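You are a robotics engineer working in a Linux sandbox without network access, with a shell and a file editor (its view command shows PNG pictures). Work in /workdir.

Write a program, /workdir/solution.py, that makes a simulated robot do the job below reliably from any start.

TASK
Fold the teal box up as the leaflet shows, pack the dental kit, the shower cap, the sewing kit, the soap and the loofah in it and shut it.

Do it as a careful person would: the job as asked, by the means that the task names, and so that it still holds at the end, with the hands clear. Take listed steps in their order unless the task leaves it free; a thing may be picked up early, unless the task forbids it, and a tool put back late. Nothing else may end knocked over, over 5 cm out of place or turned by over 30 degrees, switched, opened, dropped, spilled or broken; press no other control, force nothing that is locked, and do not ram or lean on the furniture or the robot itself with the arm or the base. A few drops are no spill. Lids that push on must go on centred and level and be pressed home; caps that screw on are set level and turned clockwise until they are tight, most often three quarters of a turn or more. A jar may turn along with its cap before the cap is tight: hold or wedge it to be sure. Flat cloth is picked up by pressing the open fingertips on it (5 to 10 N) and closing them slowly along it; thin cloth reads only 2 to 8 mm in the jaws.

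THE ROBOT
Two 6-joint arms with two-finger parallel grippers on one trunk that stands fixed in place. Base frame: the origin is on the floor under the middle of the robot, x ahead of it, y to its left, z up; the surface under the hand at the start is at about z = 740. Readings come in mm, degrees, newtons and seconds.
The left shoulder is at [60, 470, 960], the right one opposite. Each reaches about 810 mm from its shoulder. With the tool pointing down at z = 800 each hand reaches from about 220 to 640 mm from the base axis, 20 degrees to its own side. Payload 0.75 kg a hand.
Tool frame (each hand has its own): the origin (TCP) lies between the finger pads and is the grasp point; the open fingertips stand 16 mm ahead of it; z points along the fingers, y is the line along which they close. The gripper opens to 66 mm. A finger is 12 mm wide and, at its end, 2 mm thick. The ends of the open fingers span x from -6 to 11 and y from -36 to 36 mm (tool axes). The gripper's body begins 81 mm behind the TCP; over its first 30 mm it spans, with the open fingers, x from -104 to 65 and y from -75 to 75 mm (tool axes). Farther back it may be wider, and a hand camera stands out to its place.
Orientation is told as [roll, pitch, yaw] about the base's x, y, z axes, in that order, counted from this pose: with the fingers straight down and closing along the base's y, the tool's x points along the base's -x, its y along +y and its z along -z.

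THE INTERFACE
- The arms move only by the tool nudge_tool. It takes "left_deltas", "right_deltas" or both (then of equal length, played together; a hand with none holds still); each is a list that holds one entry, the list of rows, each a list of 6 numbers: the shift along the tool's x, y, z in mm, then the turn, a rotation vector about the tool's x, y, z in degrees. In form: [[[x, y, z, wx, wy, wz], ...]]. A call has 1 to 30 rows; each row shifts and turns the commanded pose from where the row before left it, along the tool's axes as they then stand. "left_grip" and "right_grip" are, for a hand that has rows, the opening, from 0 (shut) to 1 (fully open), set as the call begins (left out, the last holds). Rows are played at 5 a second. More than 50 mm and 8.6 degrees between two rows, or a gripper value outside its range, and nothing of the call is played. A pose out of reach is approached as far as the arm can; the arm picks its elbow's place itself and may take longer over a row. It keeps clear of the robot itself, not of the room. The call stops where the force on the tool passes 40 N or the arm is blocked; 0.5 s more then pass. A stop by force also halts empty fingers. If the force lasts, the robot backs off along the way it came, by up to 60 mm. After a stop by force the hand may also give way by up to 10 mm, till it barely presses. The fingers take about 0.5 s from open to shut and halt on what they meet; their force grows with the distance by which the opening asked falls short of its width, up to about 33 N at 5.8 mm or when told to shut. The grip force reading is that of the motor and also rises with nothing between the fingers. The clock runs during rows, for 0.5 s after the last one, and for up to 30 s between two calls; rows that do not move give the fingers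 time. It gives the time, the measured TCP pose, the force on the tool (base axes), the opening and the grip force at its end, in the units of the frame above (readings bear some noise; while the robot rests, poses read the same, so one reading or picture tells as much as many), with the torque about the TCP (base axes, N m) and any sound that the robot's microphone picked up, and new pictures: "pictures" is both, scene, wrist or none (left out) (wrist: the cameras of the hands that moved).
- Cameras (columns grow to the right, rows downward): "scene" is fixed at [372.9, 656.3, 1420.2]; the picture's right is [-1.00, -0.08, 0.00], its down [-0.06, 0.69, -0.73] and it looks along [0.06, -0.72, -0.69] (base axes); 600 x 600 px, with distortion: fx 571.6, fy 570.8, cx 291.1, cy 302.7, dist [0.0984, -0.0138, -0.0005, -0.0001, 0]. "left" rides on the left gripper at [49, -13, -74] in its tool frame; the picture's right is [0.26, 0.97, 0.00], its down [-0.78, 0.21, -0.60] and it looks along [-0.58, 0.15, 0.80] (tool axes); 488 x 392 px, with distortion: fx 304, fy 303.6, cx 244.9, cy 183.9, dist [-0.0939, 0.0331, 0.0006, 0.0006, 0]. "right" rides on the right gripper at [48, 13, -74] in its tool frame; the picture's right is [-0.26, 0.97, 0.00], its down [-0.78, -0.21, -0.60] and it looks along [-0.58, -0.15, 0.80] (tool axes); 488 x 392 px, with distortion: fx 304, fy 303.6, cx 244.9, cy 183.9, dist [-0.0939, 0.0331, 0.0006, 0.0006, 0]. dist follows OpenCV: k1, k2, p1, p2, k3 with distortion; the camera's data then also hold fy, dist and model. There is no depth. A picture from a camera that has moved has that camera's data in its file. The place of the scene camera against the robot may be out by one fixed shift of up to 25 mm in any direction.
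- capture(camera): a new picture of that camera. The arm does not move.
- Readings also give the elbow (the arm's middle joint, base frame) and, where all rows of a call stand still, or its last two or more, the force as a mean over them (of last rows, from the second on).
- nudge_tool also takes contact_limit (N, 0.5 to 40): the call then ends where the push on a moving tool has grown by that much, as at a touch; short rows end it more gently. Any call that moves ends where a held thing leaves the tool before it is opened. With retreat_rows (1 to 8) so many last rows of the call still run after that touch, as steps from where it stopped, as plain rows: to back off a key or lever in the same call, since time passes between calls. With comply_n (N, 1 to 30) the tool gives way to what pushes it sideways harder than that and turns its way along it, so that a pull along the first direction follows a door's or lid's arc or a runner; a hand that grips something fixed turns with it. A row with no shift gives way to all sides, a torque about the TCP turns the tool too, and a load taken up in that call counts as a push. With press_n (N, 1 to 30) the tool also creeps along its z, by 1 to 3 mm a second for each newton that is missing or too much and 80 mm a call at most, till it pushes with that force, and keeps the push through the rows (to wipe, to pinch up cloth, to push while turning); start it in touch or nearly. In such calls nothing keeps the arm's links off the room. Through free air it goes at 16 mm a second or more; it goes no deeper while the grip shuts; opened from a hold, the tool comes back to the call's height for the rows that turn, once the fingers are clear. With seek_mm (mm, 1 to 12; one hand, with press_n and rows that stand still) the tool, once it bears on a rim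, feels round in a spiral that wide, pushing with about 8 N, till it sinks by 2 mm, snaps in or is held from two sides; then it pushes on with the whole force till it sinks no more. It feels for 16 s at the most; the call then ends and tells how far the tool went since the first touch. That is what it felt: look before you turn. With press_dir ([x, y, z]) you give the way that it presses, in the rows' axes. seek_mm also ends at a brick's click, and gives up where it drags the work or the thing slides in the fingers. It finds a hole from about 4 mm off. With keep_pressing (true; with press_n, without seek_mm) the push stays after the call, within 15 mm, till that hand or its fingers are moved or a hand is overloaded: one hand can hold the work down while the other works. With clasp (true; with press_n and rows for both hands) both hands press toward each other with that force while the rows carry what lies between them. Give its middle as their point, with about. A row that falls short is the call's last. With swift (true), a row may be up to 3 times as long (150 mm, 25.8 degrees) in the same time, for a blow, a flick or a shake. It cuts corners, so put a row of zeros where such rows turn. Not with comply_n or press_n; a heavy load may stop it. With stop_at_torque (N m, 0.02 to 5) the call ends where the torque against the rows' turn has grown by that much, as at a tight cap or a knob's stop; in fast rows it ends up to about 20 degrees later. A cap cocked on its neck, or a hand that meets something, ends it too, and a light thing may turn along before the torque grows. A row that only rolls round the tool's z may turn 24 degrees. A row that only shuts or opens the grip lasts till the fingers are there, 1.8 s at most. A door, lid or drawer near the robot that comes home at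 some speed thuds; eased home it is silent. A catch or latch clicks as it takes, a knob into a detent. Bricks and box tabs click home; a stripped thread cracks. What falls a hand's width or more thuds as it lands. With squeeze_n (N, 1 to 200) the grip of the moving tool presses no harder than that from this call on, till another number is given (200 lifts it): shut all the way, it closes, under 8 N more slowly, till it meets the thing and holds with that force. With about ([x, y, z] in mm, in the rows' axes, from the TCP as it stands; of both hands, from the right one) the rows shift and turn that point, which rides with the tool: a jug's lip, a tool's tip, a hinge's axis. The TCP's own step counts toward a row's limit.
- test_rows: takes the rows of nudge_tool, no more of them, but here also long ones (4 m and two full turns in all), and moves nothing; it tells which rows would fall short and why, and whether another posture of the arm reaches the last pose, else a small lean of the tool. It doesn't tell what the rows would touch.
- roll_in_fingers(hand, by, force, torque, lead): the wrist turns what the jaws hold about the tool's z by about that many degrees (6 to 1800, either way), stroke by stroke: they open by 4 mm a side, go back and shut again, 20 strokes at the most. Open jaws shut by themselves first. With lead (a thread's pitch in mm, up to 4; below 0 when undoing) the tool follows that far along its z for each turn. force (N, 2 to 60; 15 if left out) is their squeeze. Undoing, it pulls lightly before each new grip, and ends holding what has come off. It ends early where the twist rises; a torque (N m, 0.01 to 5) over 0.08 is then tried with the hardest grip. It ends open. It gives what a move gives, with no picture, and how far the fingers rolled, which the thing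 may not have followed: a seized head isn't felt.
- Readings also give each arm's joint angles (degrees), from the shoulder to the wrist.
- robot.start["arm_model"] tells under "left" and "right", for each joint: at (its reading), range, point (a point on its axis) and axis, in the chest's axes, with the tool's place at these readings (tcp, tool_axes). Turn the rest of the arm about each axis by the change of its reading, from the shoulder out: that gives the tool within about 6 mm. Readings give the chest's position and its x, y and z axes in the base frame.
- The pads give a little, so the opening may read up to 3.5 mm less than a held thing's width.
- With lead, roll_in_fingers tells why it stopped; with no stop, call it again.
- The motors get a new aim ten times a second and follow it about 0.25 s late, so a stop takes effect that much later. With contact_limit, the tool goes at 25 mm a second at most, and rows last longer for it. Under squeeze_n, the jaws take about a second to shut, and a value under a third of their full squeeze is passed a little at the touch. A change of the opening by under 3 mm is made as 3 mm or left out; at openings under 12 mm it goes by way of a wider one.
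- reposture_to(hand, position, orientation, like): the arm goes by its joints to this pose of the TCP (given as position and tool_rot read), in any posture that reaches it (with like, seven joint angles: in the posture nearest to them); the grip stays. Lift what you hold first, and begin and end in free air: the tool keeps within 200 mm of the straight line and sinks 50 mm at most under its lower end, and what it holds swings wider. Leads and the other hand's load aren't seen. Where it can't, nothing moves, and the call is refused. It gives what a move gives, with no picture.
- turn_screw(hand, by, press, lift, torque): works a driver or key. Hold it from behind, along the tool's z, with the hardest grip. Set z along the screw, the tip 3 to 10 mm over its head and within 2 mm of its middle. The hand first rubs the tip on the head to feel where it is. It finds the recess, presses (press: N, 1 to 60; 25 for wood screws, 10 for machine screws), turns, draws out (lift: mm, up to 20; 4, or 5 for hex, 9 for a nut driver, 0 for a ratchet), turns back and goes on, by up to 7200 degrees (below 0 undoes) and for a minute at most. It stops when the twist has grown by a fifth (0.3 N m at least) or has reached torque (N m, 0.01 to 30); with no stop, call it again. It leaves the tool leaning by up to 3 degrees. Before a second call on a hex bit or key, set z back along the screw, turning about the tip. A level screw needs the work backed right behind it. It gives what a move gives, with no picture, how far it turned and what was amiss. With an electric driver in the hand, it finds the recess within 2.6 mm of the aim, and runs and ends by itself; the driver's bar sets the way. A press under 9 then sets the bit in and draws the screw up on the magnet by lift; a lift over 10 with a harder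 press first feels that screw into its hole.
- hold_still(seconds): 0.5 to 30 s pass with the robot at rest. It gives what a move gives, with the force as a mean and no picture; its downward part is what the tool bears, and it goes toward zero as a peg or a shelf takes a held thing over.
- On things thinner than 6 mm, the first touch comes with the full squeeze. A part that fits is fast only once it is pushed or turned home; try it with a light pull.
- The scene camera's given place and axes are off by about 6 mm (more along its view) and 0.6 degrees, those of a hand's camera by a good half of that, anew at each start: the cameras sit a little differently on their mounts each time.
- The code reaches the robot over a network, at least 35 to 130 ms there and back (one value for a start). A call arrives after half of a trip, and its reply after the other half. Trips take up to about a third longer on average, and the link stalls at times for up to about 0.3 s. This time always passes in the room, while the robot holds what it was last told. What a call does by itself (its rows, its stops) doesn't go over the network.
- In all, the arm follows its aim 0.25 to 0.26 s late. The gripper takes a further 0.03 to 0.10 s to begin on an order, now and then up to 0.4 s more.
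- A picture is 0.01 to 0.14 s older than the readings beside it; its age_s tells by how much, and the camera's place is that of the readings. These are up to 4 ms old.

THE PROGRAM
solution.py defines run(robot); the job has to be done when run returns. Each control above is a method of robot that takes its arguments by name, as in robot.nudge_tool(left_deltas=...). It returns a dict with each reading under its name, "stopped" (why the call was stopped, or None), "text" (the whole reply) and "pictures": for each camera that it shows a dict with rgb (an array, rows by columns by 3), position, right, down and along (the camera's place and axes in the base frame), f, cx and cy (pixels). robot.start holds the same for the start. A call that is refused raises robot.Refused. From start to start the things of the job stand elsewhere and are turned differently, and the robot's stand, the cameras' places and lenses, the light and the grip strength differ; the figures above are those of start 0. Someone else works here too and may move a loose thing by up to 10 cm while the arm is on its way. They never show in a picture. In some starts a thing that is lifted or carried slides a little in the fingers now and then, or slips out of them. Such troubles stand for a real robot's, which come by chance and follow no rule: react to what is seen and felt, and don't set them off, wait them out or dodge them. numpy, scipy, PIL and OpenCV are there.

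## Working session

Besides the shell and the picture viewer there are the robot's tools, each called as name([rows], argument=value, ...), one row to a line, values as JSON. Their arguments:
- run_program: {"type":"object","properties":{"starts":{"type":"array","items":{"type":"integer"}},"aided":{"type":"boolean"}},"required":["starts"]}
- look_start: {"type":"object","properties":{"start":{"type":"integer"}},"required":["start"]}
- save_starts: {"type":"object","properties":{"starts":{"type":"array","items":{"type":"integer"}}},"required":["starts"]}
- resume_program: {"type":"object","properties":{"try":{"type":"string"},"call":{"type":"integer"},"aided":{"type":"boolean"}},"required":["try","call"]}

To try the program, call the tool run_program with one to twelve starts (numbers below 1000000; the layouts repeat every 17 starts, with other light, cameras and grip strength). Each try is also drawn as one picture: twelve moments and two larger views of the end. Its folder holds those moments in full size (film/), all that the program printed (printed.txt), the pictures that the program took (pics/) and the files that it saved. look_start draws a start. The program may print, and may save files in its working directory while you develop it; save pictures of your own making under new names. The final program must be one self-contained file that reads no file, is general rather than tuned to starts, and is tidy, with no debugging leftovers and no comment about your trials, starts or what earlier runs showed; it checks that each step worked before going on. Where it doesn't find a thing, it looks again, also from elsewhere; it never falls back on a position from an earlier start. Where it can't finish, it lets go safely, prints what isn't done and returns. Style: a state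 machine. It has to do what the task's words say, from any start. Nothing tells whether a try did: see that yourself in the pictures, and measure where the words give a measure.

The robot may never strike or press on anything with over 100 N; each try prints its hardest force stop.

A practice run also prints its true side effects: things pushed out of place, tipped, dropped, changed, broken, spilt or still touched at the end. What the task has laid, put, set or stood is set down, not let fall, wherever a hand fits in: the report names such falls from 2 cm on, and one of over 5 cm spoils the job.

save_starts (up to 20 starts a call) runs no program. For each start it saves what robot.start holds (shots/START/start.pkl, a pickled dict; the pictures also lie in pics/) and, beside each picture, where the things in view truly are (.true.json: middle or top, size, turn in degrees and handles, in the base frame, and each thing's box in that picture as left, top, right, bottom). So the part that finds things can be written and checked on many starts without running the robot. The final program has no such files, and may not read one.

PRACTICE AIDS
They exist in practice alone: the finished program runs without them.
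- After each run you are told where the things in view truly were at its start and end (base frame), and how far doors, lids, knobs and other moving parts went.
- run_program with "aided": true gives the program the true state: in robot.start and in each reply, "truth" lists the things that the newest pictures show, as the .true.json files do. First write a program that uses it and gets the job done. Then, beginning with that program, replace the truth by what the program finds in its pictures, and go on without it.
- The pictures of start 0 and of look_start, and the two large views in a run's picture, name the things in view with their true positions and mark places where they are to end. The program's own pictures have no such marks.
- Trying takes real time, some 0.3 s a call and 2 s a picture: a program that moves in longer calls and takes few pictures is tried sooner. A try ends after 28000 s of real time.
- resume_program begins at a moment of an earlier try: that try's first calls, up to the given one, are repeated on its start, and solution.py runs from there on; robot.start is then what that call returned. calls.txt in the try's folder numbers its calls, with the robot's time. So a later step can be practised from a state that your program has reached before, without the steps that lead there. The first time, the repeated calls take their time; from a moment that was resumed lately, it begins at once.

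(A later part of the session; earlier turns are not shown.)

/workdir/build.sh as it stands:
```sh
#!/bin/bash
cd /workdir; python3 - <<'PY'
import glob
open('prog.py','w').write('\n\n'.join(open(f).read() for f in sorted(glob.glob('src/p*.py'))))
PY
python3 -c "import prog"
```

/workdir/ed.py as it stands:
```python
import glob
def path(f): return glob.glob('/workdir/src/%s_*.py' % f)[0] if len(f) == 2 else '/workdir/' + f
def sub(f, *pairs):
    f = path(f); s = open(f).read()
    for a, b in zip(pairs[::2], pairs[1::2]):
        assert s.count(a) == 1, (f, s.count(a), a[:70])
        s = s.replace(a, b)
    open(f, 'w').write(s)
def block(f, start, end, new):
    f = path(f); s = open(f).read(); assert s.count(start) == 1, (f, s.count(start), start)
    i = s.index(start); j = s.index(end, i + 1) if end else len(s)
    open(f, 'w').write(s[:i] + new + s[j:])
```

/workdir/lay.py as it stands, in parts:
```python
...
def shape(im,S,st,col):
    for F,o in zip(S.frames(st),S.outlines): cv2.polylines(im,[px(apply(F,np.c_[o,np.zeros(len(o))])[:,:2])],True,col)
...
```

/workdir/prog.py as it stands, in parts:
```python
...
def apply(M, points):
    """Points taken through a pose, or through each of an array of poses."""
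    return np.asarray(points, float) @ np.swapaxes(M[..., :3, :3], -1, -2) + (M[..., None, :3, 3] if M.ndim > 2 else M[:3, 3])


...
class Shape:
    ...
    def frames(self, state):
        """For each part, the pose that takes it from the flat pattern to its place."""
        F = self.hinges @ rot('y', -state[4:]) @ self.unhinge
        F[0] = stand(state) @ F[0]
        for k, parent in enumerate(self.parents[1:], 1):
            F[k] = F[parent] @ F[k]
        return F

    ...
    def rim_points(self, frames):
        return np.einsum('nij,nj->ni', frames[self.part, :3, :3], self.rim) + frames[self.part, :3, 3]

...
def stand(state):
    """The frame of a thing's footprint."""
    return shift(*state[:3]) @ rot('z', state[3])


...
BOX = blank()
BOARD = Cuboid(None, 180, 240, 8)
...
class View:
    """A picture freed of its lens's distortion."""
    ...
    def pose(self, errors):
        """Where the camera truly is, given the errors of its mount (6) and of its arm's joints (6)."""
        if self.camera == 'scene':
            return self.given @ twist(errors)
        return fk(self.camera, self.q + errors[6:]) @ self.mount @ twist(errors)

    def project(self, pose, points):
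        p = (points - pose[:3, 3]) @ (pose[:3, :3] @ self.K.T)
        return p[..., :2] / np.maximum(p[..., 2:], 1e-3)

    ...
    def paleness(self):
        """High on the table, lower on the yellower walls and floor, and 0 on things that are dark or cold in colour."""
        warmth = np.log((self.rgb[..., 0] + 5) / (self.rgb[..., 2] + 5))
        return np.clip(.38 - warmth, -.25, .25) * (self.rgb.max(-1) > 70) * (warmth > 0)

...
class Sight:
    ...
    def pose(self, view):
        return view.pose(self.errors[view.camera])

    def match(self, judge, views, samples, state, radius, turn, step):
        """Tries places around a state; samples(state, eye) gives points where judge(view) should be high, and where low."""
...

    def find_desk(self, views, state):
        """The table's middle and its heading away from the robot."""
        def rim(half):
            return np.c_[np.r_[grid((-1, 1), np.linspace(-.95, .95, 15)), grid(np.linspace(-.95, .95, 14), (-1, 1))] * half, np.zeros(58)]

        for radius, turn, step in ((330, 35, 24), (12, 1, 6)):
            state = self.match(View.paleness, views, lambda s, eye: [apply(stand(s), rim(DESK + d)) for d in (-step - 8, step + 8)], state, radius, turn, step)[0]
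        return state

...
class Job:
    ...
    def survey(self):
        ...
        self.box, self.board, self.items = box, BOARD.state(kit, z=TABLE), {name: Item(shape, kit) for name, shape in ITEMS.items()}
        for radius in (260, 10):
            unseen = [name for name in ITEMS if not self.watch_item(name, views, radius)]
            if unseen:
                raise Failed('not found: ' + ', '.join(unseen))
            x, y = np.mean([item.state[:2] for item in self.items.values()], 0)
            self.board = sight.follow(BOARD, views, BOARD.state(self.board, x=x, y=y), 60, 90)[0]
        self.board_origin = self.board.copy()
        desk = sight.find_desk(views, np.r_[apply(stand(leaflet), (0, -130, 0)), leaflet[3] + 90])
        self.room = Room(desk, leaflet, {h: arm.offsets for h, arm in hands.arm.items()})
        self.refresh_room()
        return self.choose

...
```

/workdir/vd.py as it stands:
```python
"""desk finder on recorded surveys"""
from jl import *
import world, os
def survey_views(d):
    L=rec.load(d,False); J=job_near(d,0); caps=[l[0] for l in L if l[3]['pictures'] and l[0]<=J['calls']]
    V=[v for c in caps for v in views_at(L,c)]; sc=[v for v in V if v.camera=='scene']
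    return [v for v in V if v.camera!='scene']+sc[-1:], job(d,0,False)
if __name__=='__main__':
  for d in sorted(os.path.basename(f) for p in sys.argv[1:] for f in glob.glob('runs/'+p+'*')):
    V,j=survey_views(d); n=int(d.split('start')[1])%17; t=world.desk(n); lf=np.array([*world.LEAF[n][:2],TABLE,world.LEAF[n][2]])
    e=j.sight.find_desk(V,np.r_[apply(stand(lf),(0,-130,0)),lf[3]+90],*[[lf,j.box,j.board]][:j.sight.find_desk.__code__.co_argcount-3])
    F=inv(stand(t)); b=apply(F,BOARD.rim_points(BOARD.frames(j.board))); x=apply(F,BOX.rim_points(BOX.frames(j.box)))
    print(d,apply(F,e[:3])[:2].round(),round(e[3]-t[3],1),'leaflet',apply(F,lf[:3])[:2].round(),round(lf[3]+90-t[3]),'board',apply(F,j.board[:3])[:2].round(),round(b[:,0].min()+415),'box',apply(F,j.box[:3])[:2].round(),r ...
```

```bash
cd /workdir && cp -r src src_079 && cat > e1.py <<'EOF'
from ed import *
# --- desk
sub('p3', '''    def find_desk(self, views, state):
        """The table's middle and its heading away from the robot."""
''', '''    def find_desk(self, views, state, things):
        """The table's middle and its heading away from the robot; things are the outlines of what lies on it."""
        def judge(view):
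            pale = view.paleness()
            for points in things:
                cv2.fillConvexPoly(pale, cv2.convexHull(np.int32(np.clip(view.project(self.pose(view), points), -9999, 9999))), .15)
            return pale

''', 'self.match(View.paleness, views,', 'self.match(judge, views,')
sub('p8', '''        desk = sight.find_desk(views, np.r_[apply(stand(leaflet), (0, -130, 0)), leaflet[3] + 90])
''', '''        things = [shape.rim_points(shape.frames(state)) for shape, state in ((BOX, self.box), (BOARD, self.board))]
        desk = sight.find_desk(views, np.r_[apply(stand(leaflet), (0, -130, 0)), leaflet[3] + 90], things)
''')
sub('vd.py', "*[[lf,j.box,j.board]][:j.sight.find_desk.__code__.co_argcount-3])", "[s.rim_points(s.frames(x)) for s,x in ((BOX,j.box),(BOARD,j.board))])")
EOF
python3 e1.py && ./build.sh && time python3 vd.py 077 079; cat jl.py rec.py ov.py
```

```text
077_start1 [ 7. -7.] 0.5 leaflet [87.  2.] -10 board [-271. -425.] 19 box [-232.   -2.] -7
077_start16 [ 5. 17.] 0.1 leaflet [117.  48.] 3 board [-231. -436.] 42 box [-223.  -77.] -79
077_start3 [-32.  26.] -1.4 leaflet [ 97. -57.] 7 board [-299. -371.] 23 box [-271.  -21.] -25
077_start5 [-9. -9.] 1.1 leaflet [119.   6.] 5 board [-277. -377.] 43 box [-300.  -16.] -41
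079_start0 [-18.  14.] -2.0 leaflet [62. -2.] -15 board [-252. -372.] 37 box [-278.  -45.] -23
079_start1 [ 7. -5.] -0.3 leaflet [87.  2.] -10 board [-270. -425.] 19 box [-232.   -2.] -7
079_start10 [31. 10.] -2.2 leaflet [ 204. -115.] 19 board [-261. -409.] 39 box [-212.   32.] 45
079_start13 [13. 30.] -0.4 leaflet [124.  53.] -1 board [-164. -314.] 115 box [-266.   -7.] -41
079_start2 [ 12. -14.] -0.4 leaflet [126.  -8.] -10 board [-254. -361.] 21 box [-246.    7.] 13
079_start3 [-32.  26.] -1.6 leaflet [ 97. -57.] 7 board [-299. -371.] 24 box [-271.  -21.] -25
079_start6 [12. 12.] -1.6 leaflet [174. -50.] -3 board [-270. -394.] 16 box [-226.  -51.] 35
079_start9 [-19.  20.] -0.4 leaflet [ 67. -90.] 9 board [-273. -331.] 0 box [-245.   22.] -13
"""load a saved job for offline planning"""
from ov import *
import top
def job(d, c, before=True):
    j = Job.__new__(Job); j.__dict__.update(job_near(d, c, before)); j.items = {k: Item(ITEMS[k], s) for k, s in j.items.items()}; j.choose(); return j
"""Development wrapper: records replies, logs truth, saves and resumes the job."""
import sys, pickle, time, cv2, numpy as np, traceback
np.set_printoptions(precision=1, suppress=True, linewidth=220)
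class Rec:
    def __init__(s, robot):
        s.robot, s.start, s.Refused, s.log, s.truth, s.calls, s.t0 = robot, robot.start, robot.Refused, [], {}, 0, time.time()
        s.seen = []; s.keep('start', {}, robot.start)
    def keep(s, name, args, r):
        s.now = {t['name'].replace('teal box ', ''): t for t in r.get('truth') or []}; s.truth.update(s.now)
        pics = {c: dict(p, rgb=cv2.imencode('.png', p['rgb'])[1]) for c, p in (r.get('pictures') or {}).items()}
        s.log.append((s.calls, name, args, dict(r, pictures=pics), time.time() - s.t0))
    def __getattr__(s, name):
        def call(**args):
            r = getattr(s.robot, name)(**args); s.calls += 1; s.keep(name, args, r); return r
        return call
    def dump(s): pickle.dump(s.log, open('rec.pkl', 'wb')); pickle.dump(s.seen, open('seen.pkl', 'wb'))
def load(d, pics=True):
    log = pickle.load(open(f'/workdir/runs/{d}/rec.pkl', 'rb'))
    for l in log * pics:
        for p in l[3]['pictures'].values(): p['rgb'] = cv2.imdecode(p['rgb'], 1)
    return log
"""ov.py run call... : the pictures of these calls with the outline of the job saved next after them (or before, with -b)"""
import sys, glob, re, rec, devjob
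from tv import *
def job_near(d, c, before=False):
    ns = sorted(int(re.findall(r'job(\d+)', f)[0]) for f in glob.glob(f'/workdir/runs/{d}/job*.pkl'))
    n = next((n for n in ns[::-1] if n <= c), ns[0]) if before else next((n for n in ns if n >= c), ns[-1])
    return pickle.load(open(f'/workdir/runs/{d}/job{n}.pkl', 'rb'))
job_after = job_near
def at(L, c):
    return max(i for i, l in enumerate(L) if l[0] <= c)
def views_at(L, c):
    c = at(L, c)
    r = next(l[3] for l in L[c::-1] if 'left_position' in l[3])
    return [View(k, dict(p, rgb=cv2.imdecode(p['rgb'], 1)), None if k == 'scene' else A(k, r)) for k, p in L[c][3]['pictures'].items()]
def true_box(L, c, like):
    T = {}
    for l in L[:at(L, c) + 1]: T.update({t['name'].replace('teal box ', ''): t for t in l[3].get('truth') or []})
    return BOX.state(like, **{n: T.get(devjob.tname(n, T), {}).get('now', 0) for n in BOX.names[1:]}), T
if __name__ == '__main__':
    before = '-b' in sys.argv; args = [a for a in sys.argv[1:] if a != '-b']
    d = args[0]; L = rec.load(d, False); ims = []
    for c in map(int, args[1:]):
        J = job_near(d, c, before)
        ims += [draw(J['sight'], v, [(BOX, J['box'])] + [(ITEMS[n], s) for n, s in J['items'].items()]) for v in views_at(L, c)]
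    tile(ims, min(3, len(ims)), 1.3 if len(ims) < 4 else 1.1)
real	0m11.314s
user	0m11.381s
sys	0m0.381s
```

```bash
cd /workdir && for d in runs/077* runs/079*; do echo $d; grep -n -E 'heard|== .*(inner|tabs)' $d/out.txt | sed -E 's/.*(fr=.*)/\1/' | cut -c1-150 | tr '\n' '|'; echo; grep -A1 -B1 -E '== .* tabs' $d/out.txt | head -1 | sed -E 's/.*(fr=.*in=[^ ]*).*/\1/'; awk '/== .* tabs/{f=1;next} f&&/^==/{print last; exit} {last=$0}' $d/out.txt | sed -E 's/.*(fr=.*in=[^ ]*).*/\1/'; done 2>&1 | cut -c1-260
```

```text
runs/077_start1
230:== 280 t515 real889 fold inner left margin 28|fr=90 to=81 in=100 R=90 rfe=90 rbe=89 L=90 lfe=90 lbe=89 heard: click, click|259:== 313 t565 real975 fold tabs left margin 28|526:== end 613 t1064 real1689 ['back', 'dental kit', 'flap', 'front', 'inner', 'left
fr=87/90 to=86/81 in=97/98
fr=87/89 to=93/91 in=90/88
runs/077_start16
215:== 270 t441 real787 fold inner left margin 28|fr=90 to=81 in=100 R=90 rfe=90 rbe=89 lfe=90 lbe=89 heard: click, click|245:== 305 t491 real875 fold tabs left margin 28|538:== end 643 t1050 real1740 ['back', 'dental kit', 'flap', 'front', 'inner', 'left', 'l
fr=87/90 to=89/81 in=97/98
fr=92/89 to=92/90 in=90/89
runs/077_start3

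runs/077_start5
235:== 274 t481 real827 fold inner left margin 28|fr=90 to=81 in=99 R=90 rfe=90 rbe=88 lfe=90 lbe=89 heard: click, click|266:== 312 t536 real916 fold tabs left margin 28|573:== end 653 t1111 real1786 ['back', 'dental kit', 'flap', 'front', 'inner', 'left', 'le
fr=86/90 to=84/82 in=97/98
fr=86/89 to=96/91 in=93/88
runs/079_start0
186:== 234 t394 real687 fold inner left margin 28|fr=90 to=80 in=100 R=90 rfe=90 rbe=90 L=90 lfe=90 lbe=90 heard: click, click|216:== 270 t448 real778 fold tabs left margin 28|596:== end 714 t1196 real1999 ['back', 'dental kit', 'flap', 'front', 'inner', 'left
fr=93/90 to=85/80 in=98/99
fr=90/89 to=94/91 in=91/88
runs/079_start1
205:== 256 t431 real738 fold inner left margin 14|fr=90 to=81 in=99 R=90 rfe=90 rbe=88 lfe=90 lbe=90 heard: click, click|234:== 290 t477 real825 fold tabs left margin 28|496:== end 590 t998 real1686 ['back', 'dental kit', 'flap', 'front', 'inner', 'left', 'lef
fr=86/90 to=70/81 in=94/98
fr=86/89 to=74/90 in=87/89
runs/079_start10
246:== 302 t480 real804 fold inner left margin 28|fr=90 to=81 in=99 rfe=90 rbe=89 L=90 lfe=90 lbe=90 heard: click, click|276:== 336 t528 real886 fold tabs left margin 28|fr=89 to=90 in=89 ba=32 R=90 L=89 lfe=89 lbe=89 lw=98 heard: thud, thud|615:== end 722 t11
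fr=87/90 to=86/81 in=97/98
fr=90/89 to=93/90 in=90/89
runs/079_start13
232:== 260 t428 real759 fold inner right margin 28|fr=90 to=80 in=100 ba=2 rfe=90 rbe=90 L=90 lfe=90 lbe=90 heard: click, click|262:== 295 t474 real843 fold tabs left margin 28|622:== end 690 t1087 real1863 ['back', 'dental kit', 'flap', 'front', 'inner', 'lef
fr=95/90 to=87/80 in=97/99
fr=91/89 to=94/91 in=89/88
runs/079_start2

runs/079_start3
225:== 279 t453 real797 fold inner right margin 28|fr=90 to=81 in=99 rfe=90 rbe=90 L=90 lfe=90 lbe=90 heard: click, click|257:== 315 t502 real886 fold tabs left margin 28|479:== end 573 t967 real1652 ['back', 'dental kit', 'flap', 'front', 'inner', 'left', 'le
fr=93/90 to=91/82 in=97/97
fr=87/89 to=96/92 in=90/88
runs/079_start6
234:== 261 t445 real773 fold inner right margin 25|fr=90 to=81 in=100 ba=3 rfe=90 rbe=88 L=90 lfe=90 lbe=91 heard: click, click|265:== 297 t496 real862 fold tabs left margin 28|268:== 300 t502 real868 fold tabs left margin 28|280:== 315 t514 real888 fold inner
fr=87/90 to=89/81 in=98/98
fr=78/90 to=94/81 in=92/98
runs/079_start9
```

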